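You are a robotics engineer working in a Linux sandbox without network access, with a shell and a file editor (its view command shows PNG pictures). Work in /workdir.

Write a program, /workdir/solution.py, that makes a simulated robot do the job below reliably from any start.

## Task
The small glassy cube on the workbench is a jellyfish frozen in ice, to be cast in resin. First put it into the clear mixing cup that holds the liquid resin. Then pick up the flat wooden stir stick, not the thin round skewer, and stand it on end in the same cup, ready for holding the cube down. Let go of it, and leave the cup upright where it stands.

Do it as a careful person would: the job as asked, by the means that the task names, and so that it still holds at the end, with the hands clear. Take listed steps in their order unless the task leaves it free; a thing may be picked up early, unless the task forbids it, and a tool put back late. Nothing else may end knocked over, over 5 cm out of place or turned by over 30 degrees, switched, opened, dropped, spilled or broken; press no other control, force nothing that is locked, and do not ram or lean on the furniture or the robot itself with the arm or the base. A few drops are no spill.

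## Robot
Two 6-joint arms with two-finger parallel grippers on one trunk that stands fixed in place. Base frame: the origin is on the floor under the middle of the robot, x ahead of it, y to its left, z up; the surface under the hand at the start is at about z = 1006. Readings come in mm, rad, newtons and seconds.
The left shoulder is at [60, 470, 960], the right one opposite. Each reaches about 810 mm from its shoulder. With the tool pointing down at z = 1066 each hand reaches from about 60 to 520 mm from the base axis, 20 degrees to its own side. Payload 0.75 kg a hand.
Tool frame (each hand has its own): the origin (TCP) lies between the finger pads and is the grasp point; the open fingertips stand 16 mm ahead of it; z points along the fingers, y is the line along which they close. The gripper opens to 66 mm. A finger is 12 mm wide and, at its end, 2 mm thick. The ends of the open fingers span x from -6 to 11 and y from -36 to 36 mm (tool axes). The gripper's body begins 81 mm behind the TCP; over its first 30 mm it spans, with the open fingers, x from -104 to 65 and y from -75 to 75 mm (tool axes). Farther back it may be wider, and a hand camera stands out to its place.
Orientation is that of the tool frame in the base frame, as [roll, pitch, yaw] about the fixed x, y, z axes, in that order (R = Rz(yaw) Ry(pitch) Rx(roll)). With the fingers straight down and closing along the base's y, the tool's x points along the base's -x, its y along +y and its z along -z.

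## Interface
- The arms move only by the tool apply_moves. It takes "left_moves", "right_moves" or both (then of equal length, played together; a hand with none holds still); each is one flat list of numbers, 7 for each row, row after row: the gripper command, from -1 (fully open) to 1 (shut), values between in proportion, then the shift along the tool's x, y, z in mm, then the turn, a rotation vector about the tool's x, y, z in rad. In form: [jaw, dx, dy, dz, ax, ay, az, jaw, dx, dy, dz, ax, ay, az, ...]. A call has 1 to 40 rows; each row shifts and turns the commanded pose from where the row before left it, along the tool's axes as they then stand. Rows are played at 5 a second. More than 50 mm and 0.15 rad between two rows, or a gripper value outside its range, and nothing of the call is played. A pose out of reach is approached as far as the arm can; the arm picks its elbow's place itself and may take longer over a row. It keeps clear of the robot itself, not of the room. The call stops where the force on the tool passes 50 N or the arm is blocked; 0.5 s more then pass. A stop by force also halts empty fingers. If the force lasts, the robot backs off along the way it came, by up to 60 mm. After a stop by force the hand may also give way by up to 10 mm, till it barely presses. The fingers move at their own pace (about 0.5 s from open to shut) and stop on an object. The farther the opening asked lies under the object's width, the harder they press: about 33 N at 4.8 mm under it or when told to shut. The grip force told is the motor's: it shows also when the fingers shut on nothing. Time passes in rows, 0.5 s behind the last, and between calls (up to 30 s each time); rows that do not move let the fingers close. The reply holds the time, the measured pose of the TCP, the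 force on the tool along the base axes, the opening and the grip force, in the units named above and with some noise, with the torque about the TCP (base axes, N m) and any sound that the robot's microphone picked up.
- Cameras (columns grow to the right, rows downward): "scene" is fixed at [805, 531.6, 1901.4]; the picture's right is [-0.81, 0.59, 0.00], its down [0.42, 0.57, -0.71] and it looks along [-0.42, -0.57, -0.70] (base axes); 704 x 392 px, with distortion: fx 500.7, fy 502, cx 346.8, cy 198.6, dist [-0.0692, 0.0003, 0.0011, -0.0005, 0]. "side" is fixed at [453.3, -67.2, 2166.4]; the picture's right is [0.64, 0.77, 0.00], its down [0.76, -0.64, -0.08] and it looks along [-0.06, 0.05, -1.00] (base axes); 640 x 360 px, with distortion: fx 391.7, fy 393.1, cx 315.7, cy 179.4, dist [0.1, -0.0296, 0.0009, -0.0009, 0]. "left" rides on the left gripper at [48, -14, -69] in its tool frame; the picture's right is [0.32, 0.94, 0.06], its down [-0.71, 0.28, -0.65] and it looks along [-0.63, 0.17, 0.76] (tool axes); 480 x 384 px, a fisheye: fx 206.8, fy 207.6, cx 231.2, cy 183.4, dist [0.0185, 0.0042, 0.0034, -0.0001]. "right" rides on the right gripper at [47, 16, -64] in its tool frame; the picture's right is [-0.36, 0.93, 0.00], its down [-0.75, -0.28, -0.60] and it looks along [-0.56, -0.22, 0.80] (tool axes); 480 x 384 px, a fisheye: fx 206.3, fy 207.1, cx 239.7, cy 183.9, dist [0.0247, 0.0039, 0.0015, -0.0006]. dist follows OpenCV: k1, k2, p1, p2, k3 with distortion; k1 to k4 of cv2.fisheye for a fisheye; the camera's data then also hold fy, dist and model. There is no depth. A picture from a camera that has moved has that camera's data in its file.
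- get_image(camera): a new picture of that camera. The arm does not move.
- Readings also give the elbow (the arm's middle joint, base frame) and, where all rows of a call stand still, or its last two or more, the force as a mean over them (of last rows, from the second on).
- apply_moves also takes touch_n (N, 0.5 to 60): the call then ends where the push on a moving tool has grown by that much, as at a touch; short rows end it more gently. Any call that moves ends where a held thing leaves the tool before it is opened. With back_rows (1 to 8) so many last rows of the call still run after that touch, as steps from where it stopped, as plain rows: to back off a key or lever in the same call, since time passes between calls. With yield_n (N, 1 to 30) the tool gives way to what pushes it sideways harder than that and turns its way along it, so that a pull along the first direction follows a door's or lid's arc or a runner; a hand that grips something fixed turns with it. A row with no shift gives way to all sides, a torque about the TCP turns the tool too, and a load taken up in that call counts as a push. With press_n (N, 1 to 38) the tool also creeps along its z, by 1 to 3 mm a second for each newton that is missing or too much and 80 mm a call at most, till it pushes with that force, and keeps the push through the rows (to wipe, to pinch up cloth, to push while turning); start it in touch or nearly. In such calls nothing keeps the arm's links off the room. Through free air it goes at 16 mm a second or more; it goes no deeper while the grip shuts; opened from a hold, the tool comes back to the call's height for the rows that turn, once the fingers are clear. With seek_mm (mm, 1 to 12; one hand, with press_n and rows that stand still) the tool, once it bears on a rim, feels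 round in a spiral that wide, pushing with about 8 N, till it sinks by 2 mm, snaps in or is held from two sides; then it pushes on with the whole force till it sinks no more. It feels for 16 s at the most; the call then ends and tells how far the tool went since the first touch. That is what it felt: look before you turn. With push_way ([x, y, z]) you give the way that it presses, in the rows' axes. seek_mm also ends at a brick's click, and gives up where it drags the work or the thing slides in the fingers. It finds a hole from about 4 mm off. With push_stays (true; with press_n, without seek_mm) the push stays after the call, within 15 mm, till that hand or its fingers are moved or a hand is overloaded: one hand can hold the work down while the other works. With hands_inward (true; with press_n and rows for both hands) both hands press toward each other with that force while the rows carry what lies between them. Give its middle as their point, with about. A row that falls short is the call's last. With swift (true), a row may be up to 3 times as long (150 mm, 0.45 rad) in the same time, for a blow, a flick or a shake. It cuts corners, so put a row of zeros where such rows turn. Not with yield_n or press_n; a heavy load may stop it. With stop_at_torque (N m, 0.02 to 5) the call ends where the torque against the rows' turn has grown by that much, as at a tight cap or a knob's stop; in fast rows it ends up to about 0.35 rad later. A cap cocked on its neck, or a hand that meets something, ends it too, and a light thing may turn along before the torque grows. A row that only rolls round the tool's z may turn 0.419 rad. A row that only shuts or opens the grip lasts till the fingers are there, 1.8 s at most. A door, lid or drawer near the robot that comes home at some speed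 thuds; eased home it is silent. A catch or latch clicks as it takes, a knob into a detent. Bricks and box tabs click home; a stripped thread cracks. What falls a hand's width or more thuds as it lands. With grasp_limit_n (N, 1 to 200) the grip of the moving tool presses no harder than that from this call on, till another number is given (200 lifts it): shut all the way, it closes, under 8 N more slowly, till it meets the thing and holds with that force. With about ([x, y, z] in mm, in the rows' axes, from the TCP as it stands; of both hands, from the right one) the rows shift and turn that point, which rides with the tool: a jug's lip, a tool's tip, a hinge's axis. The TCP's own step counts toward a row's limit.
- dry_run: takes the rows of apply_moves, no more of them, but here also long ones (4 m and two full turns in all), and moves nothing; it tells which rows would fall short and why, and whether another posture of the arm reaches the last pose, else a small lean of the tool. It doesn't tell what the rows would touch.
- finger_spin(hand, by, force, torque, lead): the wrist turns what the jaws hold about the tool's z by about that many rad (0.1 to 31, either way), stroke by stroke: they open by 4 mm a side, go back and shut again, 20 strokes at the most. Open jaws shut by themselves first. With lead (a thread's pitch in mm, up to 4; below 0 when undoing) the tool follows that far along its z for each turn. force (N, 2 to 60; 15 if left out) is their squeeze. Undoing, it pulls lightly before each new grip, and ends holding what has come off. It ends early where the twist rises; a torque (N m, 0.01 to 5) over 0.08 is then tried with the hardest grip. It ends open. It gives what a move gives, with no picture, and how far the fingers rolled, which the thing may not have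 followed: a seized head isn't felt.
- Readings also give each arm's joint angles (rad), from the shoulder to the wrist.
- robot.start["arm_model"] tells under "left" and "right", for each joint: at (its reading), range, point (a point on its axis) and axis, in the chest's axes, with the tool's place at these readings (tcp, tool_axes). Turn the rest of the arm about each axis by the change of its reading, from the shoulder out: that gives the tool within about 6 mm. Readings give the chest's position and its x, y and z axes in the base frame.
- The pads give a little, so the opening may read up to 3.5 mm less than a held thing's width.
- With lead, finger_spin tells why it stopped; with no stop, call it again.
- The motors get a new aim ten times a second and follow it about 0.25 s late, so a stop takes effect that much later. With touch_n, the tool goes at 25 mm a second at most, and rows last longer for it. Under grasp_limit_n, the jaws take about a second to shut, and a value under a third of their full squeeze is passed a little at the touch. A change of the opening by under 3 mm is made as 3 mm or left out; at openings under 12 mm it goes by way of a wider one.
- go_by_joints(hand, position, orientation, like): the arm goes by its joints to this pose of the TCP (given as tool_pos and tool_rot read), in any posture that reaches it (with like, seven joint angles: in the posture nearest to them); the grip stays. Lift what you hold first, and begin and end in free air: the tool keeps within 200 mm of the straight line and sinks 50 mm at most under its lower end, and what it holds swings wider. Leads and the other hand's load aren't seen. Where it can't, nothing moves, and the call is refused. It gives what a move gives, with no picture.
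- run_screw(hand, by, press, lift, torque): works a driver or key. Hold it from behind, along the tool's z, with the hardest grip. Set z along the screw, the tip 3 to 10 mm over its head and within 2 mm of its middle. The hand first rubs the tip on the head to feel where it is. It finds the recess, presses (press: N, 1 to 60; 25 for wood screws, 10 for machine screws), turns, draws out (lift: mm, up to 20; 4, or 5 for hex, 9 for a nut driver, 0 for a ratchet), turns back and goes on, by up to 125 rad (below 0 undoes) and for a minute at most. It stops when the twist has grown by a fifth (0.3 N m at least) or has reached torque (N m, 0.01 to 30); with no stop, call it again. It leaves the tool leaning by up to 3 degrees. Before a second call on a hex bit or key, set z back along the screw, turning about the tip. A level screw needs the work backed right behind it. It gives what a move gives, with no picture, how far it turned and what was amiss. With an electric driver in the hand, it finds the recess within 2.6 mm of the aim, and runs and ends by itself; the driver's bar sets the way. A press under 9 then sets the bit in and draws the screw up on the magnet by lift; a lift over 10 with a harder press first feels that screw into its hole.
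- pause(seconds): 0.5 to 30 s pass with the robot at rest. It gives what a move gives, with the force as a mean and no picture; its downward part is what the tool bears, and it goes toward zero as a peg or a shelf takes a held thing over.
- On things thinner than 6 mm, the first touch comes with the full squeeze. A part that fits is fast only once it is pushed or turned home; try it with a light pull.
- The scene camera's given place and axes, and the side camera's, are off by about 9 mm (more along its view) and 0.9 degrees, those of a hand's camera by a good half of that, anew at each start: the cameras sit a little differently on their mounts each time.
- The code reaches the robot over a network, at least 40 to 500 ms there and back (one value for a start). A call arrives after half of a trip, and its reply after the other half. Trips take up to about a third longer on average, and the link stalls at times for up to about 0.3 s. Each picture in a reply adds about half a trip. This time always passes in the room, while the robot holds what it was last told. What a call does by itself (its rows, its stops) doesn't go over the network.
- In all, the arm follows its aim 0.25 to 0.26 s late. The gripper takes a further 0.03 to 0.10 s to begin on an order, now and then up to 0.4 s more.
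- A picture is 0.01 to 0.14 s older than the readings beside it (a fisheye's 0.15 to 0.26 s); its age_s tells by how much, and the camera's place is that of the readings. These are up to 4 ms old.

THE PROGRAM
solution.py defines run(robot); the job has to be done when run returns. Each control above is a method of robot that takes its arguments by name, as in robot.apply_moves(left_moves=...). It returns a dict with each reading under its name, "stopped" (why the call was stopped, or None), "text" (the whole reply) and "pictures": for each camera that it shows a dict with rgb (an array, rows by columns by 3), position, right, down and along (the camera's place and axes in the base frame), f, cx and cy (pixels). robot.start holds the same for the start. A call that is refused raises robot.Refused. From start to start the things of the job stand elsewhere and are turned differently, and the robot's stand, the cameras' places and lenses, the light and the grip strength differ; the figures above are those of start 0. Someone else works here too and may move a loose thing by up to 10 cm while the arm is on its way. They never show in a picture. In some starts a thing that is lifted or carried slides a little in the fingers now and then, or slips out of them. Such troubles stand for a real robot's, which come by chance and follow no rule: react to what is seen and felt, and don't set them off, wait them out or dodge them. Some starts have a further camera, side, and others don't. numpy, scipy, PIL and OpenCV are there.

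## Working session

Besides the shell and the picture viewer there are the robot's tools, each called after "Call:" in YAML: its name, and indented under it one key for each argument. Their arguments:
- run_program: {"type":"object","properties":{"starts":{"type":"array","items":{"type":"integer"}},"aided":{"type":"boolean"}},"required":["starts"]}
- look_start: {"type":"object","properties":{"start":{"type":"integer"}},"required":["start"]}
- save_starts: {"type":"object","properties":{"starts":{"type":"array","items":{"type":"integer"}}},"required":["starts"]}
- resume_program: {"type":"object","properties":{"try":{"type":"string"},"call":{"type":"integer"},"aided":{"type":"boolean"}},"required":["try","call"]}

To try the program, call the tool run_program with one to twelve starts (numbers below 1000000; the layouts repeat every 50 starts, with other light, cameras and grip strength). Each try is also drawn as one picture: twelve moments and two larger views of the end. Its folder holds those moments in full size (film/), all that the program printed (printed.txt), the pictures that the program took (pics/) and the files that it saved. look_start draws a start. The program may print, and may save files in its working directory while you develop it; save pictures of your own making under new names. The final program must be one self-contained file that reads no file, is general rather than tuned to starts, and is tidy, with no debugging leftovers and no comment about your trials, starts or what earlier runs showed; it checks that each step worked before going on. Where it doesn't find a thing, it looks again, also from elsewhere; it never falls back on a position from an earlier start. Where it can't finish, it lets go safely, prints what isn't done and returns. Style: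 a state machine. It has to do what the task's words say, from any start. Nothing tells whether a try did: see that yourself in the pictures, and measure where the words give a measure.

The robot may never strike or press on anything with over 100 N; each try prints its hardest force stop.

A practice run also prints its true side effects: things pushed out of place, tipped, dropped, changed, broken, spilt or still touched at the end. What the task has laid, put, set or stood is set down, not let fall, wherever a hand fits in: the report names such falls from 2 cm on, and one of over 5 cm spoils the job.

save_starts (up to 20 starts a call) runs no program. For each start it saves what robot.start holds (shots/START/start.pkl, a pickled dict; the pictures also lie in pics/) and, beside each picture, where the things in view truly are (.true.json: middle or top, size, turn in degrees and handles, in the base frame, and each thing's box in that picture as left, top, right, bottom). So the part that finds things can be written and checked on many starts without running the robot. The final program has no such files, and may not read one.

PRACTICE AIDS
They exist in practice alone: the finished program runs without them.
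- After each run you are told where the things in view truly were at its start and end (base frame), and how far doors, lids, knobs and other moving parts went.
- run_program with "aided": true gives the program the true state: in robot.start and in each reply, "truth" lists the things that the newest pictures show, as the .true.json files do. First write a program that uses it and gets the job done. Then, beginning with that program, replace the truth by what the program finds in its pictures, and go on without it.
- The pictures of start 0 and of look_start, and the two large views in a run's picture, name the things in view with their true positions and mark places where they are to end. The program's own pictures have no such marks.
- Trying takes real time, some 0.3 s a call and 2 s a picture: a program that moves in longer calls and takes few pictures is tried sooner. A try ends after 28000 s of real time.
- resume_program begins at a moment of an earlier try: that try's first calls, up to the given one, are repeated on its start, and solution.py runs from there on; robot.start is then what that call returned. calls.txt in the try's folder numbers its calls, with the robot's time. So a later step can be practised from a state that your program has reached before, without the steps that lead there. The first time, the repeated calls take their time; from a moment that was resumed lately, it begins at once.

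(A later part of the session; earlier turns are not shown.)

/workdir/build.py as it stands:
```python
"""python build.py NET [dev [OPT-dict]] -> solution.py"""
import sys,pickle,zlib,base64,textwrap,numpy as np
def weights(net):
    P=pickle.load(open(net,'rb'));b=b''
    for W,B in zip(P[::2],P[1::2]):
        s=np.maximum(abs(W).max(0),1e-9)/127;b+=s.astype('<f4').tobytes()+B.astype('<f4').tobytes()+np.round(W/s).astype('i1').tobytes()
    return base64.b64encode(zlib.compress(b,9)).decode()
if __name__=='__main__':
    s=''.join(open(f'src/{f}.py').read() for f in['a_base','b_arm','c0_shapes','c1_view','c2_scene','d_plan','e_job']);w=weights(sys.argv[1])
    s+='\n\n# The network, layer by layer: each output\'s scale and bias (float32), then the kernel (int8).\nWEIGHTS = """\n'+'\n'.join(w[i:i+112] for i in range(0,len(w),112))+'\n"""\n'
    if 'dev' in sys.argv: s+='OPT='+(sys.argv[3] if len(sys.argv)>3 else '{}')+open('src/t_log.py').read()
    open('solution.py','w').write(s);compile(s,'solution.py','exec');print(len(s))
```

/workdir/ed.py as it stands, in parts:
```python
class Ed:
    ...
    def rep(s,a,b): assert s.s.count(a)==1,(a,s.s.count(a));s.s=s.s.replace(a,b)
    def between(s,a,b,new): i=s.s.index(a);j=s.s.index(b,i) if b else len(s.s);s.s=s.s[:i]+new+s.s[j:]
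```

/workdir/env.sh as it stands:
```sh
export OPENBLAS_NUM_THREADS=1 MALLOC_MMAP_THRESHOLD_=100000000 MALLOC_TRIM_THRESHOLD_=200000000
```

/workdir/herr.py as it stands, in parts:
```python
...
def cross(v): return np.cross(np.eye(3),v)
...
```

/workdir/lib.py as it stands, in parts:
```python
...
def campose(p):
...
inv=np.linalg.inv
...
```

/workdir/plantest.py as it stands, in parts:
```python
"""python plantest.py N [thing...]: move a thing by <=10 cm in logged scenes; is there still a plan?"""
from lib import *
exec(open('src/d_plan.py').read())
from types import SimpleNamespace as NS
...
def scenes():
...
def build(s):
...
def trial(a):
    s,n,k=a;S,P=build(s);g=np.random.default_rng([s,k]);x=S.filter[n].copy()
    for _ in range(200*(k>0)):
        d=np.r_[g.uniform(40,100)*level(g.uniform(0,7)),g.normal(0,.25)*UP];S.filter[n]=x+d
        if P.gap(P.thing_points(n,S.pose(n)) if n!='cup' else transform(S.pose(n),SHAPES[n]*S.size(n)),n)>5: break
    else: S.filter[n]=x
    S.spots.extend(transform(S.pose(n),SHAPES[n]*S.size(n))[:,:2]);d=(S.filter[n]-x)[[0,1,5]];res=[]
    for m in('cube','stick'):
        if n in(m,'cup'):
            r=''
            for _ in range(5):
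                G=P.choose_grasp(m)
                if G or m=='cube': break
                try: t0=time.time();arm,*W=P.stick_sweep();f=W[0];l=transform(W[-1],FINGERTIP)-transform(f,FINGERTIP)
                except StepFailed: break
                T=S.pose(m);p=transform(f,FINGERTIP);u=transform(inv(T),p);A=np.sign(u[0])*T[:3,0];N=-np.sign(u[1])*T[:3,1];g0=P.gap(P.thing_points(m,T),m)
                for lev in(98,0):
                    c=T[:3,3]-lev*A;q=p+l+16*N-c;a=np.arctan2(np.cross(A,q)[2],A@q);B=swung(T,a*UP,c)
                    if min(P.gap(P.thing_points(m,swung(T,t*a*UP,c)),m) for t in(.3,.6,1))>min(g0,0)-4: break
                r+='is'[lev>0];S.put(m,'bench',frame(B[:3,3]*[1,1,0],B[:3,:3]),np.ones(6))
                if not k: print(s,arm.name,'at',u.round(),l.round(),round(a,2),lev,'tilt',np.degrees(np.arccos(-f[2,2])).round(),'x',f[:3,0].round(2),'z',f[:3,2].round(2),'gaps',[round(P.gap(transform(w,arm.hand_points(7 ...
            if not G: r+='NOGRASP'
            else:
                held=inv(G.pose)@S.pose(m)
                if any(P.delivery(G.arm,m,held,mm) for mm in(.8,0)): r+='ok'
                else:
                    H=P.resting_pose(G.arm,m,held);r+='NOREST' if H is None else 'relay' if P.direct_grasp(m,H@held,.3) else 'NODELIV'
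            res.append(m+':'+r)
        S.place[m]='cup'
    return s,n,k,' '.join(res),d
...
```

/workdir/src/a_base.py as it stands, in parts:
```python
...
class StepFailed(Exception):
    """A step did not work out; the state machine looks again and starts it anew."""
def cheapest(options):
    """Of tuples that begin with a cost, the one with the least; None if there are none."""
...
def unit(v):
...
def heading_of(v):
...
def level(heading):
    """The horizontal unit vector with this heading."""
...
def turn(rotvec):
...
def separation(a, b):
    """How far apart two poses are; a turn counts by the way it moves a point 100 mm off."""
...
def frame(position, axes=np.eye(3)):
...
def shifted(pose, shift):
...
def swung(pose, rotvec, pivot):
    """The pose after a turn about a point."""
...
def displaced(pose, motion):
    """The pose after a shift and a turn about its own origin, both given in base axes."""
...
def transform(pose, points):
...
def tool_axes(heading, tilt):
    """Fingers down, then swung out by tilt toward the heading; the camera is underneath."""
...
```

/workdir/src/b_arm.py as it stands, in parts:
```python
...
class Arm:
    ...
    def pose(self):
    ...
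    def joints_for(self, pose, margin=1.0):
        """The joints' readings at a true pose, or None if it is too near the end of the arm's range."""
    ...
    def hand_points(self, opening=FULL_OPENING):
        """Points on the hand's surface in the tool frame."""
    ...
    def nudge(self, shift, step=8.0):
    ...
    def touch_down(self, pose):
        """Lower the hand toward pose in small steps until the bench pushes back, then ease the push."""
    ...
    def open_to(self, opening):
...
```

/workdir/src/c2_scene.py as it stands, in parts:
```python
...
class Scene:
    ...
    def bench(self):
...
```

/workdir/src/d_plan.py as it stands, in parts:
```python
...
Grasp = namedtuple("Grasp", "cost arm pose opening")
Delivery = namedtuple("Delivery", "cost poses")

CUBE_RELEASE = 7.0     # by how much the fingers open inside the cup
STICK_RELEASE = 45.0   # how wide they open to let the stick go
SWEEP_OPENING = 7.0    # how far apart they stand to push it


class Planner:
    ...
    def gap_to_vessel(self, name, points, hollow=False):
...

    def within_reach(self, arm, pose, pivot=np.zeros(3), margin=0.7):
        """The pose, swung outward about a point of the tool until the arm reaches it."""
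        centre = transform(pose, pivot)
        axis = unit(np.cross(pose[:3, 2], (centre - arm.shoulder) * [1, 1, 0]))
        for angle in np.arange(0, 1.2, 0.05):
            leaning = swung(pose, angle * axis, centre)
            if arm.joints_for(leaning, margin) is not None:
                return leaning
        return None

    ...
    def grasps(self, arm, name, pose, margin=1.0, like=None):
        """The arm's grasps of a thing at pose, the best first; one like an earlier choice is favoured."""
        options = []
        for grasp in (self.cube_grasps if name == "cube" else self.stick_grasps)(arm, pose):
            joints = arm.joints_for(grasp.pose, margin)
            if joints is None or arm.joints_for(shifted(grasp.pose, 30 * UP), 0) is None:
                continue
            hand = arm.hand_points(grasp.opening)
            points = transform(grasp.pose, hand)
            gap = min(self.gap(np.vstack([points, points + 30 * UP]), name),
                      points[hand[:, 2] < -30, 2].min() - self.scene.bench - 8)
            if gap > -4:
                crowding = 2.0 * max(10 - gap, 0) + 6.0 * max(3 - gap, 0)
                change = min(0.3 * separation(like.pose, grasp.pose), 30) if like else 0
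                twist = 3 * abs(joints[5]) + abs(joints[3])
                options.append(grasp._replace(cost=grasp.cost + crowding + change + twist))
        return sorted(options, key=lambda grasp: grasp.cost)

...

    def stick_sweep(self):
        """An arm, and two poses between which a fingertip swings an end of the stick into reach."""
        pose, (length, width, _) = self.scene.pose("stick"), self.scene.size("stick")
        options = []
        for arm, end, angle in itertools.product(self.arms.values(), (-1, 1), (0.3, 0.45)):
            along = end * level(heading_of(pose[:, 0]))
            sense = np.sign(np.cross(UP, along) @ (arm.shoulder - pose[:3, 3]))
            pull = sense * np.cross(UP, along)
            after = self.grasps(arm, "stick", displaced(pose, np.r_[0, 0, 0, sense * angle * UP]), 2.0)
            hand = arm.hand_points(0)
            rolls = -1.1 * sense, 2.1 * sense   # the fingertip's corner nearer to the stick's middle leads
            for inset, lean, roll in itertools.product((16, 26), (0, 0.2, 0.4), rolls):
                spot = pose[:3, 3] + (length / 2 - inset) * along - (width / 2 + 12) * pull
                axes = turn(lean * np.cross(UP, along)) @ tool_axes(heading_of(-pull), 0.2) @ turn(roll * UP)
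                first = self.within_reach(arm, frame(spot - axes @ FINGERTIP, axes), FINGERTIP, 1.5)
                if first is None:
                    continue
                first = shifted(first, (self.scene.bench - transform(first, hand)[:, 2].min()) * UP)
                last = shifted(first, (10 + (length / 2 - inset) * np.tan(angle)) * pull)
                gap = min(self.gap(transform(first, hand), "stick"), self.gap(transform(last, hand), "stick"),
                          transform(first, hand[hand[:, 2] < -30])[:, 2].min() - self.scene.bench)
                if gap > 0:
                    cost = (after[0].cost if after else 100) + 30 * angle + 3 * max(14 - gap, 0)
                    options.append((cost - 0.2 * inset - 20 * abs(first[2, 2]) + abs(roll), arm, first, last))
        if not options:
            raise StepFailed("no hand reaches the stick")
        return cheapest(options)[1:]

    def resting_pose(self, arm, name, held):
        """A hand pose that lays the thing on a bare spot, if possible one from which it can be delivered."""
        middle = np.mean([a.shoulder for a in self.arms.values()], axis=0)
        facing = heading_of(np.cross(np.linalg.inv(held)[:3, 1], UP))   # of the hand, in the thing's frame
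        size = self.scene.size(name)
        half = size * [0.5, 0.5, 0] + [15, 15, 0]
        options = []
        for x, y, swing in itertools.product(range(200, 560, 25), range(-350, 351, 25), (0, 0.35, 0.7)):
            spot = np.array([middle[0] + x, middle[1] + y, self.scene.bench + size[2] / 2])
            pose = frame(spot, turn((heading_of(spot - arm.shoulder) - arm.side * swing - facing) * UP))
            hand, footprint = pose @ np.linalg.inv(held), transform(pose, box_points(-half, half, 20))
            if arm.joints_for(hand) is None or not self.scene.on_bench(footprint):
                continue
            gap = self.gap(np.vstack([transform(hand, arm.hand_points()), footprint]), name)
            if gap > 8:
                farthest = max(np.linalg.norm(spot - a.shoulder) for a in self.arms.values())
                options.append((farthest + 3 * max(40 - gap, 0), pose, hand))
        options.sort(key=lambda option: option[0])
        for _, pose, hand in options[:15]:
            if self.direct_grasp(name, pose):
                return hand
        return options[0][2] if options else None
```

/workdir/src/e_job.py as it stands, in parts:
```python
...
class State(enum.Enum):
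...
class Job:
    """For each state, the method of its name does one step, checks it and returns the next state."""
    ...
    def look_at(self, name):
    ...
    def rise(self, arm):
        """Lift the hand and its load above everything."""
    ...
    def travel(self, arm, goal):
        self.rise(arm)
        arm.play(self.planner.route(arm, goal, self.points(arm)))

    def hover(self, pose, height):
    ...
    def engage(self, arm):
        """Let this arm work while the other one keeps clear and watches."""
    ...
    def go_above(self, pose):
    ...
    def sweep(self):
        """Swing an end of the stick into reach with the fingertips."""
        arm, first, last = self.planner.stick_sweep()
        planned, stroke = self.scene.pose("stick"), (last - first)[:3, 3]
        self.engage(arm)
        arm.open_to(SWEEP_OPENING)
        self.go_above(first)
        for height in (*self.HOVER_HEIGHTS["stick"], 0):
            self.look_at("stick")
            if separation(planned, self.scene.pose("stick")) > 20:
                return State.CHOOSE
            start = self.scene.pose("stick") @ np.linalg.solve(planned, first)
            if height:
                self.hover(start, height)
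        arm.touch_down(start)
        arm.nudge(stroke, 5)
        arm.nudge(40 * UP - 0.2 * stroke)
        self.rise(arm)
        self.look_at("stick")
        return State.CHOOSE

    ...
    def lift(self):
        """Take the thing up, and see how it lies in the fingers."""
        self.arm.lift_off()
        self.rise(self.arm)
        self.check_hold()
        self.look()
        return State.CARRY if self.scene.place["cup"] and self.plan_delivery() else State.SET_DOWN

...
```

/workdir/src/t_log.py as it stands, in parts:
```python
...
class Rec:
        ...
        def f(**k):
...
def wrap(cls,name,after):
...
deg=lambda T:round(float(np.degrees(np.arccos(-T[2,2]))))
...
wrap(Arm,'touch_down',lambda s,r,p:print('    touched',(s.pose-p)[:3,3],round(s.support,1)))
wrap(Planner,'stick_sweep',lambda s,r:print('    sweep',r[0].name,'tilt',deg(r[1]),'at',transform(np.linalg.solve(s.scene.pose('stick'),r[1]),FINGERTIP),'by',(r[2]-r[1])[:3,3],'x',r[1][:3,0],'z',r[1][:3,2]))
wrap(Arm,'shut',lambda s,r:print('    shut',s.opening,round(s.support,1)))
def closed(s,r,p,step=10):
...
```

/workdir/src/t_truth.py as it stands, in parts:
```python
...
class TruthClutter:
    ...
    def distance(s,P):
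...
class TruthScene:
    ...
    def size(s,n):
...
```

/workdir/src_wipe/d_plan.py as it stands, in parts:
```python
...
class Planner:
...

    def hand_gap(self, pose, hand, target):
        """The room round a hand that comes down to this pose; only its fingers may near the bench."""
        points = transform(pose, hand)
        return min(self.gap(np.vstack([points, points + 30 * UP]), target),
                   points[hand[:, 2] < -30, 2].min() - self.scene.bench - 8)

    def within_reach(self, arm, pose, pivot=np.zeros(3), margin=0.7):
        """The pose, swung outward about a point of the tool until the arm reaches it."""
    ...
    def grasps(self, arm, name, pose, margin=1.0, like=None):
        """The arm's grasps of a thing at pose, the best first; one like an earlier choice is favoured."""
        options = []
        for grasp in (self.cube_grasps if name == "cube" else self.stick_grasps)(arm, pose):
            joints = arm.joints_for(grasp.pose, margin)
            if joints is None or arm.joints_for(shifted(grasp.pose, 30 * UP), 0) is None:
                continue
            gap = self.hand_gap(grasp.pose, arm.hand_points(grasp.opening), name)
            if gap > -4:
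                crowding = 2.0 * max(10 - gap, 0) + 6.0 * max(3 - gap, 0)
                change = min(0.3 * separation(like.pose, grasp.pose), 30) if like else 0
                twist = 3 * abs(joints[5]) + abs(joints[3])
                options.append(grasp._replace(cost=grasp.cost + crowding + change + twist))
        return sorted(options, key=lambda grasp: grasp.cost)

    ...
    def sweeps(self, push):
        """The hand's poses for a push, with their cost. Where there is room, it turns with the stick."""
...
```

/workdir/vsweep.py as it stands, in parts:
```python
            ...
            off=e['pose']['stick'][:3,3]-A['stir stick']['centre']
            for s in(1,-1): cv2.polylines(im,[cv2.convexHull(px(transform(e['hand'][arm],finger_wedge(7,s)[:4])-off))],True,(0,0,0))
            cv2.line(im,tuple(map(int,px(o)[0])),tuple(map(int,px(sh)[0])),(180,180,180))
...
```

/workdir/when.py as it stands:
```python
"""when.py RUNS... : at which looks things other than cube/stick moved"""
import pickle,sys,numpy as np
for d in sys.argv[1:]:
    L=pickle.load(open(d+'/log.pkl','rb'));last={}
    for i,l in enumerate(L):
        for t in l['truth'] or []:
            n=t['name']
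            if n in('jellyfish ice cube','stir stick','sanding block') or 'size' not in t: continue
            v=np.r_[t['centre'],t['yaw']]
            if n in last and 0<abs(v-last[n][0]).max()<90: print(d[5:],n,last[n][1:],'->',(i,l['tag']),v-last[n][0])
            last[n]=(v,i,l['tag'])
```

```bash
cd /workdir && . ./env.sh && cat > /tmp/e3.py <<'EOF'
from ed import Ed
with Ed('src/d_plan.py') as e:
    e.rep('''    def within_reach(self''','''    def hand_gap(self, pose, hand, target):
        """The room round a hand that comes down to this pose; only its fingers may near the bench."""
        points = transform(pose, hand)
        return min(self.gap(np.vstack([points, points + 30 * UP]), target),
                   points[hand[:, 2] < -30, 2].min() - self.scene.bench - 8)

    def within_reach(self''')
    e.rep('''            hand = arm.hand_points(grasp.opening)
            points = transform(grasp.pose, hand)
            gap = min(self.gap(np.vstack([points, points + 30 * UP]), name),
                      points[hand[:, 2] < -30, 2].min() - self.scene.bench - 8)
''','''            gap = self.hand_gap(grasp.pose, arm.hand_points(grasp.opening), name)
''')
    e.between('    def stick_sweep(self):','    def resting_pose','''    def sweeps(self, arm, end, angle):
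        """Strokes of a fingertip along the bench that pull one end of the stick round toward the arm."""
        pose, (length, width, _) = self.scene.pose("stick"), self.scene.size("stick")
        along = end * level(heading_of(pose[:, 0]))
        sense = np.sign(np.cross(UP, along) @ (arm.shoulder - pose[:3, 3]))
        pull, hand = sense * np.cross(UP, along), arm.hand_points(SWEEP_OPENING)
        after = self.grasps(arm, "stick", swung(pose, sense * angle * UP, pose[:3, 3]), 2.0)
        # With these rolls the stick meets only the fingertip's corner that is nearer to its middle.
        for inset, lean, tilt, roll, flip in itertools.product((16, 26), np.arange(7) / 10, (0.2, 0.55),
                                                               (0.5, 0.7, 0.9, 1.1, 1.2, 1.3), (0, np.pi)):
            spot = pose[:3, 3] + (length / 2 - inset) * along - (width / 2 + 12) * pull
            axes = turn(lean * np.cross(UP, along)) @ tool_axes(heading_of(-pull), tilt)
            axes = axes @ turn(sense * (flip - roll) * UP)
            first = self.within_reach(arm, frame(spot - axes @ FINGERTIP, axes), FINGERTIP, 1.5)
            if first is None:
                continue
            first = shifted(first, (self.scene.bench - transform(first, hand)[:, 2].min()) * UP)
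            stroke = (10 + (length / 2 - inset) * np.tan(angle)) * pull
            gap = min(self.hand_gap(shifted(first, part * stroke), hand, "stick") for part in (0, 0.5, 1))
            if gap > 0:
                crowding = 2.0 * max(16 - gap, 0) + 6.0 * max(7 - gap, 0)
                posture = 20 * first[2, 2] + 8 * abs(roll - 1.1) + 0.3 * flip - 0.2 * inset
                yield Sweep((after[0].cost if after else 100) + 30 * angle + crowding + posture, arm, first, stroke)

    def choose_sweep(self):
        """The best stroke for a stick that no hand can grip as it lies, or None."""
        choices = itertools.product(self.arms.values(), (-1, 1), (0.3, 0.45))
        return cheapest(itertools.chain(*itertools.starmap(self.sweeps, choices)))

''')
    e.rep('''                yield Sweep((after[0].cost if after else 100) + 30 * angle + crowding + posture, arm, first, stroke)
''','''                outcome = (after[0].cost if after else 100) + 30 * angle
                yield Sweep(crowding + posture + outcome, arm, first, stroke)
''')
    e.rep('''Delivery = namedtuple("Delivery", "cost poses")
''','''Delivery = namedtuple("Delivery", "cost poses")
Sweep = namedtuple("Sweep", "cost arm pose stroke")
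''')
with Ed('src/e_job.py') as e:
    e.between('        arm, first, last = self.planner.stick_sweep()','        self.rise(arm)\n        self.look_at("stick")','''        sweep, planned = self.planner.choose_sweep(), self.scene.pose("stick")
        if not sweep:
            raise StepFailed("no hand reaches the stick")
        self.engage(sweep.arm)
        self.arm.open_to(SWEEP_OPENING)
        self.go_above(sweep.pose)
        for height in (*self.HOVER_HEIGHTS["stick"], 0):
            self.look_at("stick")
            if separation(planned, self.scene.pose("stick")) > 20:
                return State.CHOOSE
            start = self.scene.pose("stick") @ np.linalg.solve(planned, sweep.pose)
            if height:
                self.hover(start, height)
        self.arm.touch_down(start)
        self.arm.nudge(sweep.stroke, 5)
        self.arm.nudge(40 * UP - 0.2 * sweep.stroke)
''')
    e.rep('        self.rise(arm)\n        self.look_at("stick")','        self.rise(self.arm)\n        self.look_at("stick")')
with Ed('src/t_log.py') as e:
    e.between("wrap(Planner,'stick_sweep'","wrap(Arm,'shut'","""wrap(Planner,'choose_sweep',lambda s,r:r and print('    sweep',r.arm.name,round(r.cost),'tilt',deg(r.pose),'at',transform(np.linalg.solve(s.scene.pose('stick'),r.pose),FINGERTIP),'by',r.stroke,'x',r.pose[:3,0],'z',r.pose[:3,2],'gap',round(s.hand_gap(r.pose,r.arm.hand_points(7),'stick'))))
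if OPT.get('onlystick'): Job.GOALS={'stick':'stick'};Job.carry=lambda j:State.END
""")
with Ed('plantest.py') as e:
    e.rep("arm,*W=P.stick_sweep();","_,arm,f,l=P.choose_sweep();W=f,shifted(f,l);")
    e.rep("except StepFailed: break","except TypeError: break")
EOF
python - < /tmp/e3.py && time python plantest.py 0
```

```text
30 right at [ 88. -23.   2.] [-37.   1.   0.] 0.33 0 tilt 33.0 x [-0.26 -0.96  0.05] z [ 0.52 -0.19 -0.84] gaps [16, 22] 3.6 s
32 left at [ 77. -23.   2.] [-47.  -1.   0.] 0.48 0 tilt 34.0 x [ 0.25  0.91 -0.33] z [ 0.39 -0.41 -0.83] gaps [10, 13] 4.2 s
34 right at [-78. -23.   2.] [-34.  -3.   0.] -0.33 0 tilt 29.0 x [-0.5   0.85  0.19] z [ 0.31  0.38 -0.87] gaps [34, 25] 3.9 s
('cup', 'cube:ok stick:iok') 3 [(30, 0, 0, 0), (32, 0, 0, 0), (34, 0, 0, 0)]
('cup', 'cube:ok stick:ok') 36 
real	0m42.683s
user	1m21.879s
sys	0m0.112s
```

```bash
cd /workdir && . ./env.sh && python build.py nets/r3.pkl dev "dict(noside=.3,onlystick=1)"
```

```text
341391
```

Call:
run_program:
  starts: [632,682,732,782,832,680,730,780]
  aided: true

```text
start 632: the program ran to its end; ended at 110 s after 104 calls; force stops 0; side effects: stir stick is still touched; picture: runs/042_start632/film.png
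truly, at the start (base frame, mm): jellyfish ice cube middle [457.0, 578.0, 1031.0], turned 179.0 degrees; mixing cup middle [689.0, 417.0, 1077.0], turned -142.0 degrees; stir stick middle [653.0, 194.0, 1013.0], turned -89.0 degrees; vent valve middle [681.0, -418.0, 1184.0], turned to 0.0 degrees (shut 0.0, open 90.0); pump valve middle [698.0, -501.0, 1184.0], turned to 0.0 degrees (shut 0.0, open 90.0)
truly, at the end (base frame, mm): jellyfish ice cube middle [457.0, 578.0, 1031.0], turned 179.0 degrees; mixing cup middle [689.0, 417.0, 1077.0], turned -142.0 degrees; stir stick middle [670.0, 220.0, 1189.0], turned -52.0 degrees; stick tin middle [577.0, 207.0, 1068.0], turned -142.0 degrees; bamboo skewer middle [776.0, 295.0, 1012.0], turned 9.0 degrees; tongs middle [798.0, 154.0, 1027.0], turned -39.0 degrees; sanding block middle [767.0, 40.0, 1025.0], turned -47.0 degrees; blue dye bottle cap middle [666.0, 603.0, 1121.0], turned -23.0 degrees; blue dye bottle middle [666.0, 603.0, 1068.0], turned -23.0 degrees; vent valve middle [681.0, -418.0, 1184.0], turned to 0.0 degrees (shut 0.0, open 90.0); sanding block middle [707.0, -106.0, 1025.0], turned -127.0 degrees
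truly, parts that move: vent valve turns from 0 (shut) to 90 (open) degrees: 0 at the start, 0 to 0 on the way, 0 at the end; pump valve turns from 0 (shut) to 90 (open) degrees: 0 at the start, 0 to 0 on the way, 0 at the end
Not done: stick

start 682: the program ran to its end; ended at 124 s after 105 calls; force stops 0; side effects: stir stick is still touched; picture: runs/042_start682/film.png
truly, at the start (base frame, mm): jellyfish ice cube middle [457.0, 578.0, 1031.0], turned 179.0 degrees; mixing cup middle [689.0, 417.0, 1077.0], turned -142.0 degrees; stir stick middle [653.0, 194.0, 1013.0], turned -89.0 degrees; vent valve middle [681.0, -418.0, 1184.0], turned to 0.0 degrees (shut 0.0, open 90.0); pump valve middle [698.0, -501.0, 1184.0], turned to 0.0 degrees (shut 0.0, open 90.0)
truly, at the end (base frame, mm): jellyfish ice cube middle [457.0, 578.0, 1031.0], turned 179.0 degrees; mixing cup middle [689.0, 417.0, 1077.0], turned -142.0 degrees; stir stick middle [666.0, 216.0, 1188.0], turned -54.0 degrees; stick tin middle [578.0, 206.0, 1068.0], turned -141.0 degrees; bamboo skewer middle [776.0, 295.0, 1012.0], turned 9.0 degrees; tongs middle [798.0, 154.0, 1027.0], turned -39.0 degrees; sanding block middle [767.0, 40.0, 1025.0], turned -47.0 degrees; blue dye bottle cap middle [666.0, 603.0, 1121.0], turned -23.0 degrees; blue dye bottle middle [666.0, 603.0, 1068.0], turned -23.0 degrees; vent valve middle [681.0, -418.0, 1184.0], turned to 0.0 degrees (shut 0.0, open 90.0); sanding block middle [707.0, -106.0, 1025.0], turned -127.0 degrees
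truly, parts that move: vent valve turns from 0 (shut) to 90 (open) degrees: 0 at the start, 0 to 0 on the way, 0 at the end; pump valve turns from 0 (shut) to 90 (open) degrees: 0 at the start, 0 to 0 on the way, 0 at the end
Not done: stick

start 732: the program ran to its end; ended at 131 s after 92 calls; force stops 0; side effects: stir stick is still touched; picture: runs/042_start732/film.png
truly, at the start (base frame, mm): jellyfish ice cube middle [457.0, 578.0, 1031.0], turned 179.0 degrees; mixing cup middle [689.0, 417.0, 1077.0], turned -142.0 degrees; stir stick middle [653.0, 194.0, 1013.0], turned -89.0 degrees; vent valve middle [681.0, -418.0, 1184.0], turned to 0.0 degrees (shut 0.0, open 90.0); pump valve middle [698.0, -501.0, 1184.0], turned to 0.0 degrees (shut 0.0, open 90.0)
truly, at the end (base frame, mm): jellyfish ice cube middle [457.0, 578.0, 1031.0], turned 179.0 degrees; mixing cup middle [689.0, 417.0, 1077.0], turned -142.0 degrees; stir stick middle [653.0, 229.0, 1186.0], turned -56.0 degrees; stick tin middle [577.0, 206.0, 1068.0], turned -142.0 degrees; bamboo skewer middle [776.0, 295.0, 1012.0], turned 9.0 degrees; tongs middle [798.0, 154.0, 1027.0], turned -39.0 degrees; blue dye bottle cap middle [666.0, 603.0, 1121.0], turned -23.0 degrees; blue dye bottle middle [666.0, 603.0, 1068.0], turned -23.0 degrees; sanding block middle [767.0, 40.0, 1025.0], turned -47.0 degrees; vent valve middle [681.0, -418.0, 1184.0], turned to 0.0 degrees (shut 0.0, open 90.0); sanding block middle [707.0, -106.0, 1025.0], turned -127.0 degrees
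truly, parts that move: vent valve turns from 0 (shut) to 90 (open) degrees: 0 at the start, 0 to 0 on the way, 0 at the end; pump valve turns from 0 (shut) to 90 (open) degrees: 0 at the start, 0 to 0 on the way, 0 at the end
Not done: stick

start 782: the program ran to its end; ended at 106 s after 105 calls; force stops 0; side effects: stir stick is still touched; picture: runs/042_start782/film.png
truly, at the start (base frame, mm): jellyfish ice cube middle [457.0, 578.0, 1031.0], turned 179.0 degrees; mixing cup middle [689.0, 417.0, 1077.0], turned -142.0 degrees; stir stick middle [653.0, 194.0, 1013.0], turned -89.0 degrees; vent valve middle [681.0, -418.0, 1184.0], turned to 0.0 degrees (shut 0.0, open 90.0); pump valve middle [698.0, -501.0, 1184.0], turned to 0.0 degrees (shut 0.0, open 90.0)
truly, at the end (base frame, mm): jellyfish ice cube middle [457.0, 578.0, 1031.0], turned 179.0 degrees; mixing cup middle [689.0, 417.0, 1077.0], turned -142.0 degrees; stir stick middle [681.0, 223.0, 1185.0], turned -47.0 degrees; stick tin middle [593.0, 206.0, 1068.0], turned -142.0 degrees; bamboo skewer middle [776.0, 295.0, 1012.0], turned 9.0 degrees; tongs middle [798.0, 154.0, 1027.0], turned -39.0 degrees; blue dye bottle cap middle [666.0, 603.0, 1121.0], turned -23.0 degrees; sanding block middle [767.0, 40.0, 1025.0], turned -47.0 degrees; blue dye bottle middle [666.0, 603.0, 1068.0], turned -23.0 degrees; vent valve middle [681.0, -418.0, 1184.0], turned to 0.0 degrees (shut 0.0, open 90.0); sanding block middle [707.0, -106.0, 1025.0], turned -127.0 degrees
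truly, parts that move: vent valve turns from 0 (shut) to 90 (open) degrees: 0 at the start, 0 to 0 on the way, 0 at the end; pump valve turns from 0 (shut) to 90 (open) degrees: 0 at the start, 0 to 0 on the way, 0 at the end
Not done: stick

start 832: the program ran to its end; ended at 164 s after 106 calls; force stops 0; side effects: stir stick is still touched; picture: runs/042_start832/film.png
truly, at the start (base frame, mm): jellyfish ice cube middle [457.0, 578.0, 1031.0], turned 179.0 degrees; mixing cup middle [689.0, 417.0, 1077.0], turned -142.0 degrees; stir stick middle [653.0, 194.0, 1013.0], turned -89.0 degrees; vent valve middle [681.0, -418.0, 1184.0], turned to 0.0 degrees (shut 0.0, open 90.0); pump valve middle [698.0, -501.0, 1184.0], turned to 0.0 degrees (shut 0.0, open 90.0)
truly, at the end (base frame, mm): jellyfish ice cube middle [457.0, 578.0, 1031.0], turned 179.0 degrees; mixing cup middle [689.0, 417.0, 1077.0], turned -142.0 degrees; stir stick middle [688.0, 187.0, 1208.0], turned -66.0 degrees; stick tin middle [566.0, 209.0, 1068.0], turned -142.0 degrees; bamboo skewer middle [776.0, 295.0, 1012.0], turned 9.0 degrees; tongs middle [798.0, 154.0, 1027.0], turned -39.0 degrees; sanding block middle [767.0, 40.0, 1025.0], turned -47.0 degrees; blue dye bottle cap middle [666.0, 603.0, 1121.0], turned -23.0 degrees; blue dye bottle middle [666.0, 603.0, 1068.0], turned -23.0 degrees; sanding block middle [707.0, -106.0, 1025.0], turned -127.0 degrees; vent valve middle [681.0, -418.0, 1184.0], turned to 0.0 degrees (shut 0.0, open 90.0); spare mixing cup middle [1071.0, 164.0, 1082.0], turned -80.0 degrees; hard felt polishing block middle [858.0, -106.0, 1028.0], turned -83.0 degrees
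truly, parts that move: vent valve turns from 0 (shut) to 90 (open) degrees: 0 at the start, 0 to 0 on the way, 0 at the end; pump valve turns from 0 (shut) to 90 (open) degrees: 0 at the start, 0 to 0 on the way, 0 at the end; curing box drawer slides from 0 (shut) to 131 (open) mm: 0 at the start, 0 to 0 on the way, 0 at the end
Not done: stick

start 680: the program ran to its end; ended at 165 s after 117 calls; force stops 0; side effects: stir stick is still touched; picture: runs/042_start680/film.png
truly, at the start (base frame, mm): jellyfish ice cube middle [558.0, -275.0, 1042.0], turned 96.0 degrees; mixing cup middle [687.0, -372.0, 1088.0], turned -86.0 degrees; stir stick middle [600.0, -572.0, 1024.0], turned -93.0 degrees; stick tin middle [544.0, -578.0, 1080.0], turned -55.0 degrees; measuring beaker middle [642.0, 402.0, 1060.0], turned -87.0 degrees; blue dye bottle cap middle [671.0, -277.0, 1135.0], turned -50.0 degrees; blue dye bottle middle [671.0, -277.0, 1081.0], turned -50.0 degrees
truly, at the end (base frame, mm): jellyfish ice cube middle [558.0, -275.0, 1042.0], turned 96.0 degrees; mixing cup middle [687.0, -372.0, 1088.0], turned -86.0 degrees; stir stick middle [614.0, -563.0, 1198.0], turned -65.0 degrees; stick tin middle [523.0, -580.0, 1080.0], turned -54.0 degrees; blue dye bottle cap middle [671.0, -277.0, 1135.0], turned -50.0 degrees; bamboo skewer middle [756.0, -487.0, 1024.0], turned 5.0 degrees; tongs middle [766.0, -590.0, 1038.0], turned 16.0 degrees; blue dye bottle middle [671.0, -277.0, 1081.0], turned -50.0 degrees; sanding block middle [694.0, -740.0, 1037.0], turned -103.0 degrees; sanding block middle [606.0, -829.0, 1037.0], turned -44.0 degrees; spare mixing cup middle [749.0, -134.0, 1094.0], turned -117.0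 degrees; hard felt polishing block middle [767.0, -841.0, 1039.0], turned -80.0 degrees; measuring beaker middle [642.0, 402.0, 1060.0], turned -87.0 degrees
Not done: stick

start 730: the program ran to its end; ended at 117 s after 112 calls; force stops 0; side effects: stir stick is still touched; picture: runs/042_start730/film.png
truly, at the start (base frame, mm): jellyfish ice cube middle [558.0, -275.0, 1042.0], turned 96.0 degrees; mixing cup middle [687.0, -372.0, 1088.0], turned -86.0 degrees; stir stick middle [600.0, -572.0, 1024.0], turned -93.0 degrees; stick tin middle [544.0, -578.0, 1080.0], turned -55.0 degrees; measuring beaker middle [642.0, 402.0, 1060.0], turned -87.0 degrees; blue dye bottle cap middle [671.0, -277.0, 1135.0], turned -50.0 degrees; blue dye bottle middle [671.0, -277.0, 1081.0], turned -50.0 degrees
truly, at the end (base frame, mm): jellyfish ice cube middle [558.0, -275.0, 1042.0], turned 96.0 degrees; mixing cup middle [687.0, -372.0, 1088.0], turned -86.0 degrees; stir stick middle [623.0, -583.0, 1207.0], turned -71.0 degrees; stick tin middle [529.0, -579.0, 1080.0], turned -54.0 degrees; bamboo skewer middle [756.0, -487.0, 1024.0], turned 5.0 degrees; blue dye bottle cap middle [671.0, -277.0, 1135.0], turned -50.0 degrees; tongs middle [766.0, -590.0, 1038.0], turned 16.0 degrees; blue dye bottle middle [671.0, -277.0, 1081.0], turned -50.0 degrees; sanding block middle [694.0, -740.0, 1037.0], turned -103.0 degrees; sanding block middle [606.0, -829.0, 1037.0], turned -44.0 degrees; hard felt polishing block middle [767.0, -841.0, 1039.0], turned -80.0 degrees; spare mixing cup middle [749.0, -134.0, 1094.0], turned -117.0 degrees; measuring beaker middle [642.0, 402.0, 1060.0], turned -87.0 degrees
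Not done: stick

start 780: the program ran to its end; ended at 112 s after 104 calls; force stops 0; side effects: stir stick is still touched; picture: runs/042_start780/film.png
truly, at the start (base frame, mm): jellyfish ice cube middle [558.0, -275.0, 1042.0], turned 96.0 degrees; mixing cup middle [687.0, -372.0, 1088.0], turned -86.0 degrees; stir stick middle [600.0, -572.0, 1024.0], turned -93.0 degrees; stick tin middle [544.0, -578.0, 1080.0], turned -55.0 degrees; measuring beaker middle [642.0, 402.0, 1060.0], turned -87.0 degrees; blue dye bottle cap middle [671.0, -277.0, 1135.0], turned -50.0 degrees; blue dye bottle middle [671.0, -277.0, 1081.0], turned -50.0 degrees
truly, at the end (base frame, mm): jellyfish ice cube middle [558.0, -275.0, 1042.0], turned 96.0 degrees; mixing cup middle [687.0, -372.0, 1088.0], turned -86.0 degrees; stir stick middle [610.0, -566.0, 1200.0], turned -72.0 degrees; stick tin middle [519.0, -578.0, 1080.0], turned -55.0 degrees; blue dye bottle cap middle [671.0, -277.0, 1135.0], turned -50.0 degrees; bamboo skewer middle [756.0, -487.0, 1024.0], turned 5.0 degrees; tongs middle [766.0, -590.0, 1038.0], turned 16.0 degrees; blue dye bottle middle [671.0, -277.0, 1081.0], turned -50.0 degrees; sanding block middle [694.0, -740.0, 1037.0], turned -103.0 degrees; sanding block middle [606.0, -829.0, 1037.0], turned -44.0 degrees; spare mixing cup middle [749.0, -134.0, 1094.0], turned -117.0 degrees; hard felt polishing block middle [767.0, -841.0, 1039.0], turned -80.0 degrees; measuring beaker middle [642.0, 402.0, 1060.0], turned -87.0 degrees
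Not done: stick
```

```bash
cd /workdir && . ./env.sh && python gsweep.py runs/042* && python when.py runs/042* | cut -c1-100 && for d in runs/042*; do awk '/^SWEEP/{p=1} /^APPROACH/{p=0} p' $d/out.txt | grep -E " sweep|touched|failed" | cut -c1-230 | tr '\n' ' '; echo; done
```

```text
042_start632 turn 14.0 tin 25  tin[27, 26, 17, 17, 5, 7, 14][-107.  -25.  -95.] cup[20, 21, 22, 23, 22, 30, 36]
042_start680 turn 7.0 tin 19  tin[38, 20, 16, 16, 16, 16, 23] cup[50, 29, 17, 18, 19, 39, 59]
042_start682 turn 15.0 tin 23  tin[34, 33, 27, 21, 7, 13, 21][-98. -25. -98.] cup[9, 10, 11, 12, 10, 22, 32][  35.   35. -134.]
042_start730 turn 8.0 tin 15  tin[46, 29, 25, 25, 25, 25, 31] cup[41, 22, 19, 20, 21, 38, 51]
042_start732 turn 14.0 tin 25  tin[35, 34, 25, 19, 5, 8, 17][-107.  -25.  -95.] cup[13, 13, 15, 15, 14, 21, 27][  35.   35. -134.]
042_start780 turn 4.0 tin 22  tin[39, 22, 18, 18, 18, 18, 24] cup[49, 28, 14, 15, 16, 36, 55][-107.  -25.  -95.]
042_start782 turn 28.0 tin 10  tin[35, 34, 25, 20, 6, 9, 18][-107.  -25.  -95.] cup[15, 15, 17, 17, 16, 23, 29]
042_start832 turn 4.0 tin 33  tin[32, 32, 26, 22, 8, 14, 21][-98. -25. -98.] cup[10, 11, 12, 13, 10, 22, 31][  35.   35. -134.]
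042_start632 stick tin (27, 'sweep') -> (28, 'sweep') [-25.  -3.   0.  -1.]
042_start680 stick tin (27, 'sweep') -> (28, 'sweep') [-19.  -1.   0.   1.]
042_start680 stick tin (47, 'grip') -> (48, 'lift') [-2. -1.  0.  0.]
042_start682 stick tin (27, 'sweep') -> (28, 'sweep') [-23.  -4.   0.   0.]
042_start682 stick tin (47, 'grip') -> (48, 'lift') [-1.  0.  0.  0.]
042_start730 stick tin (27, 'sweep') -> (28, 'sweep') [-15.  -1.   0.   1.]
042_start732 stick tin (21, 'sweep') -> (22, 'sweep') [-25.  -4.   0.  -2.]
042_start732 stick tin (36, 'grip') -> (37, 'lift') [0. 0. 0. 1.]
042_start780 stick tin (27, 'sweep') -> (28, 'sweep') [-22.   0.   0.  -1.]
042_start780 stick tin (47, 'grip') -> (48, 'lift') [-3.  0.  0.  1.]
042_start782 stick tin (27, 'sweep') -> (28, 'sweep') [-9. -4.  0. -1.]
042_start832 stick tin (21, 'sweep') -> (22, 'sweep') [-33.  -1.   0.  -1.]
042_start832 stick tin (36, 'grip') -> (37, 'lift') [-3.  0.  0.  0.]
    sweep left 20 tilt 34 at [ 76.9 -23.3   2.4] by [-47.2  -1.    0. ] x [ 0.2  0.9 -0.3] z [ 0.4 -0.4 -0.8] gap 9     touched [-0.2  1.3  0.1] -5.4 
    sweep right -3 tilt 33 at [ 87.3 -23.2   1.6] by [-37.   2.   0.] x [-0.3 -1.   0.1] z [ 0.5 -0.2 -0.8] gap 16     touched [-1.2 -0.3  0.2] 5.5 
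    sweep left 24 tilt 39 at [ 77.6 -23.3   2.9] by [-47.5  -0.9   0. ] x [ 0.3  0.9 -0.4] z [ 0.4 -0.5 -0.8] gap 8     touched [1.2 0.2 0.2] 2.4 
    sweep right -1 tilt 35 at [ 86.7 -23.2   2.1] by [-36.8   1.7   0. ] x [-0.3 -1.   0.2] z [ 0.5 -0.3 -0.8] gap 17     touched [-1.6 -1.1  0.7] 5.9 
    sweep left 23 tilt 34 at [ 86.6 -23.2   2.4] by [-51.8  -1.1   0. ] x [ 0.2  0.9 -0.3] z [ 0.4 -0.4 -0.8] gap 10     touched [1.2 1.5 0.8] -5.4 
    sweep right -1 tilt 33 at [ 87.1 -23.2   1.6] by [-36.9   1.6   0. ] x [-0.3 -1.   0.1] z [ 0.5 -0.2 -0.8] gap 16     touched [ 0.1 -0.  -0.1] 4.1 
    sweep left 24 tilt 34 at [ 87.4 -23.2   2.4] by [-52.2  -0.6   0. ] x [ 0.3  0.9 -0.3] z [ 0.4 -0.4 -0.8] gap 9     touched [ 1.5  0.9 -0.4] 3.0 
    sweep left 26 tilt 39 at [ 76.7 -23.2   2.9] by [-47.1  -0.9   0. ] x [ 0.3  0.9 -0.4] z [ 0.4 -0.5 -0.8] gap 8     touched [-0.6  1.1  0.7] -3.1 
```

```bash
cd /workdir && . ./env.sh && cp -r src src_bak7 && cat > /tmp/e4.py <<'EOF'
from ed import Ed
with Ed('src/d_plan.py') as e:
    e.between('    def sweeps(self','    def choose_sweep','''    def sweeps(self, arm, end, angle):
        """Strokes in which the open fingers, aslant astride one end of the stick, pull it toward the arm."""
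        pose, (length, width, _) = self.scene.pose("stick"), self.scene.size("stick")
        middle, along = np.r_[pose[:2, 3], self.scene.bench], end * level(heading_of(pose[:, 0]))
        sense = np.sign(np.cross(UP, along) @ (arm.shoulder - middle))
        after = self.grasps(arm, "stick", swung(pose, sense * angle * UP, middle), 2.0)
        outcome = (after[0].cost if after else 100) + 30 * angle
        for inset, skew, tilt in itertools.product((16, 26), np.arange(1, 10) / 10, np.arange(0.2, 1.1, 0.08)):
            axes = tool_axes(heading_of(-along) + sense * skew, tilt)
            opening, lever = (width + 16) / np.cos(skew), length / 2 - inset
            first = frame(middle + (lever - opening / 2 * np.sin(skew)) * along - axes @ FINGERTIP_EDGE, axes)
            if arm.joints_for(first) is None or arm.joints_for(shifted(first, 30 * UP), 0) is None:
                continue
            hand, stroke = arm.hand_points(opening), (8 + lever * np.tan(angle)) * sense * np.cross(UP, along)
            gap = min(self.hand_gap(shifted(first, part * stroke), hand, "stick") for part in (0, 0.5, 1))
            if gap > 0:
                crowding = 2.0 * max(14 - gap, 0) + 6.0 * max(6 - gap, 0)
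                yield Sweep(outcome + crowding + 30 * skew + 20 * tilt - 0.2 * inset, arm, first, opening, stroke)

''')
    e.rep('"cost arm pose stroke"','"cost arm pose opening stroke"')
    e.rep('''SWEEP_OPENING = 7.0    # how far apart they stand to push it
''','')
with Ed('src/e_job.py') as e:
    e.rep('open_to(SWEEP_OPENING)','open_to(sweep.opening)')
with Ed('src/t_log.py') as e:
    e.rep("'x',r.pose[:3,0],'z',r.pose[:3,2],'gap',round(s.hand_gap(r.pose,r.arm.hand_points(7),'stick'))","'open',round(r.opening),'gap',round(s.hand_gap(r.pose,r.arm.hand_points(r.opening),'stick'))")
with Ed('plantest.py') as e:
    e.rep("_,arm,f,l=P","_,arm,f,op,l=P")
    e.rep("N=-np.sign(u[1])*T[:3,1]","N=unit(l)");e.rep("q=p+l+16*N-c","q=p+l-8*N-c");e.rep("hand_points(7)","hand_points(op)");e.rep("'x',f[:3,0].round(2)","'open',round(op),'skew',np.arccos((S.size(m)[1]+16)/op).round(2)")
EOF
python - < /tmp/e4.py && sed -i "s/hand_points(7)/hand_points(a['read'][a['cam']+'_gripper_width'])/" gsweep.py && sed -i "s/finger_wedge(7,s)/finger_wedge(a['read'][arm+'_gripper_width'],s)/" vsweep.py && time python plantest.py 0
```

```text
30 right at [61. -2.  1.] [-32.   1.   0.] 0.34 0 tilt 39.0 open 47 skew 0.6 z [ 0.34 -0.53 -0.78] gaps [16, 13] 1.0 s
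34 right at [-66.  -2.   1.] [-32.  -3.   0.] -0.33 0 tilt 34.0 open 42 skew 0.4 z [ 0.17  0.54 -0.83] gaps [29, 27] 1.0 s
('cup', 'cube:ok stick:NOGRASP') 1 [(32, 0, 0, 0)]
('cup', 'cube:ok stick:iok') 2 [(30, 0, 0, 0), (34, 0, 0, 0)]
('cup', 'cube:ok stick:ok') 36 
real	0m37.142s
user	1m11.257s
sys	0m0.078s
```

```bash
cd /workdir && . ./env.sh && cat > /tmp/opt.py <<'EOF'
import plantest
from plantest import *
plantest.SC=SC=scenes()
def f(s):
    S,P=build(s);S.place['cube']='cup';pose,(length,width,_)=S.pose('stick'),S.size('stick');O=[]
    o=f"== {s} tin {transform(inv(pose),S.pose('tin')[:3,3])} cup {transform(inv(pose),S.pose('cup')[:3,3])}\n"
    for arm,end in itertools.product(P.arms.values(),(-1,1)):
        middle=np.r_[pose[:2,3],S.bench];along=end*level(heading_of(pose[:,0]));sense=np.sign(np.cross(UP,along)@(arm.shoulder-middle));pull=sense*np.cross(UP,along)
        A=[a for a in(.15,.2,.25,.3,.45,.6) if P.grasps(arm,'stick',displaced(pose,np.r_[0,0,0,sense*a*UP]),2.0)]
        if not A: continue
        angle=A[0]
        for inset,skew,tilt in itertools.product((10,16),np.arange(1,10)/10,np.arange(.2,1.2,.08)):
            axes=tool_axes(heading_of(-along)+sense*skew,tilt);opening,lever=(width+16)/np.cos(skew),length/2-inset
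            first=frame(middle+(lever-opening/2*np.sin(skew))*along-axes@FINGERTIP_EDGE,axes)
            if arm.joints_for(first,.5) is None: continue
            hand=arm.hand_points(opening);W=transform(first,hand);st=(8+lever*np.tan(angle))*pull
            g=[[round(P.gap_to_vessel(n,W+d)) for d in(30*UP,0,st/2,st)] for n in('tin','cup')]+[[round(S.clutter.distance(W,S.bench).min()),round(W[hand[:,2]<-30,2].min()-S.bench-8)]]
            O.append((-min(map(min,g)),arm.name,end,angle,inset,round(float(skew),1),round(float(tilt),2),g,arm.joints_for(first) is not None))
    O.sort();seen=set()
    for x in O:
        k=(x[4],x[5])
        if k not in seen and len(seen)<12: seen.add(k);o+=str(x)+'\n'
    return o
with Pool(2) as p: print(''.join(p.map(f,(30,32),1)))
EOF
python - < /tmp/opt.py
```

```text
== 30 tin [-7.96 56.23 55.22] cup [203.01 -76.43  63.18]
(-17, 'right', 1, 0.15, 16, 0.7, 0.76, [[20, 20, 20, 19], [17, 18, 26, 35], [23, 19]], True)
(-16, 'right', 1, 0.15, 10, 0.8, 0.76, [[16, 16, 16, 16], [20, 22, 30, 39], [25, 19]], True)
(-14, 'right', -1, 0.45, 10, 0.6, 0.76, [[20, 20, 15, 15], [235, 231, 241, 253], [14, 19]], True)
(-13, 'right', 1, 0.15, 10, 0.7, 0.6, [[18, 15, 18, 19], [13, 14, 22, 30], [19, 26]], True)
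(-11, 'right', 1, 0.15, 16, 0.8, 0.84, [[13, 13, 13, 12], [24, 26, 34, 43], [31, 11]], True)
(-9, 'right', -1, 0.45, 16, 0.5, 0.84, [[23, 23, 15, 14], [235, 237, 246, 257], [9, 11]], False)
(-9, 'right', -1, 0.45, 16, 0.6, 0.76, [[14, 14, 9, 9], [229, 225, 235, 246], [9, 19]], True)
(-7, 'right', 1, 0.15, 10, 0.9, 0.84, [[7, 7, 7, 8], [29, 31, 40, 49], [36, 11]], True)
(-4, 'right', 1, 0.15, 16, 0.4, 0.28, [[16, 10, 14, 17], [4, 4, 10, 17], [7, 35]], False)
(-3, 'right', -1, 0.45, 10, 0.5, 0.92, [[30, 30, 21, 21], [241, 243, 253, 264], [15, 3]], False)
(-3, 'right', 1, 0.15, 16, 0.9, 0.92, [[4, 4, 4, 3], [34, 36, 45, 54], [42, 3]], True)
(1, 'right', 1, 0.15, 10, 0.4, 0.28, [[20, 16, 19, 23], [-1, -1, 6, 14], [2, 35]], False)
== 32 tin [18.15 53.11 53.88] cup [220.17 -37.54  62.1 ]
(4, 'left', 1, 0.25, 10, 0.7, 0.68, [[-4, -4, -4, -4], [-4, -2, 10, 21], [35, 23]], True)
(7, 'left', 1, 0.25, 16, 0.7, 1.0, [[1, 1, -3, -7], [0, 2, 13, 25], [33, -5]], True)
(8, 'left', 1, 0.25, 10, 0.6, 0.52, [[-4, -5, -3, 0], [-7, -8, 1, 13], [36, 29]], False)
(8, 'left', 1, 0.25, 16, 0.6, 0.6, [[-6, -6, -5, -5], [-8, -6, 3, 15], [31, 26]], True)
(9, 'left', 1, 0.25, 10, 0.8, 0.92, [[-5, -5, -7, -9], [6, 8, 19, 30], [35, 3]], True)
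(13, 'left', 1, 0.25, 16, 0.4, 0.6, [[10, 10, 8, 5], [-13, -11, -9, -1], [29, 26]], False)
(13, 'left', 1, 0.25, 16, 0.5, 0.6, [[3, 3, 2, 1], [-13, -11, -4, 6], [30, 26]], True)
(14, 'left', 1, 0.25, 16, 0.8, 1.0, [[-9, -9, -12, -14], [10, 12, 23, 34], [34, -5]], True)
(15, 'left', 1, 0.25, 16, 0.3, 0.68, [[19, 19, 14, 10], [-15, -14, -14, -9], [29, 23]], False)
(17, 'left', 1, 0.25, 10, 0.4, 0.6, [[16, 16, 14, 11], [-14, -17, -14, -4], [35, 26]], False)
(17, 'left', 1, 0.25, 10, 0.5, 0.6, [[9, 9, 8, 7], [-14, -17, -8, 4], [36, 26]], True)
(17, 'left', 1, 0.25, 10, 0.9, 1.0, [[-15, -15, -16, -17], [17, 19, 29, 40], [35, -5]], True)
```

```bash
cd /workdir && . ./env.sh && python build.py nets/r3.pkl dev "dict(noside=.3,onlystick=1)"
```

```text
340967
```

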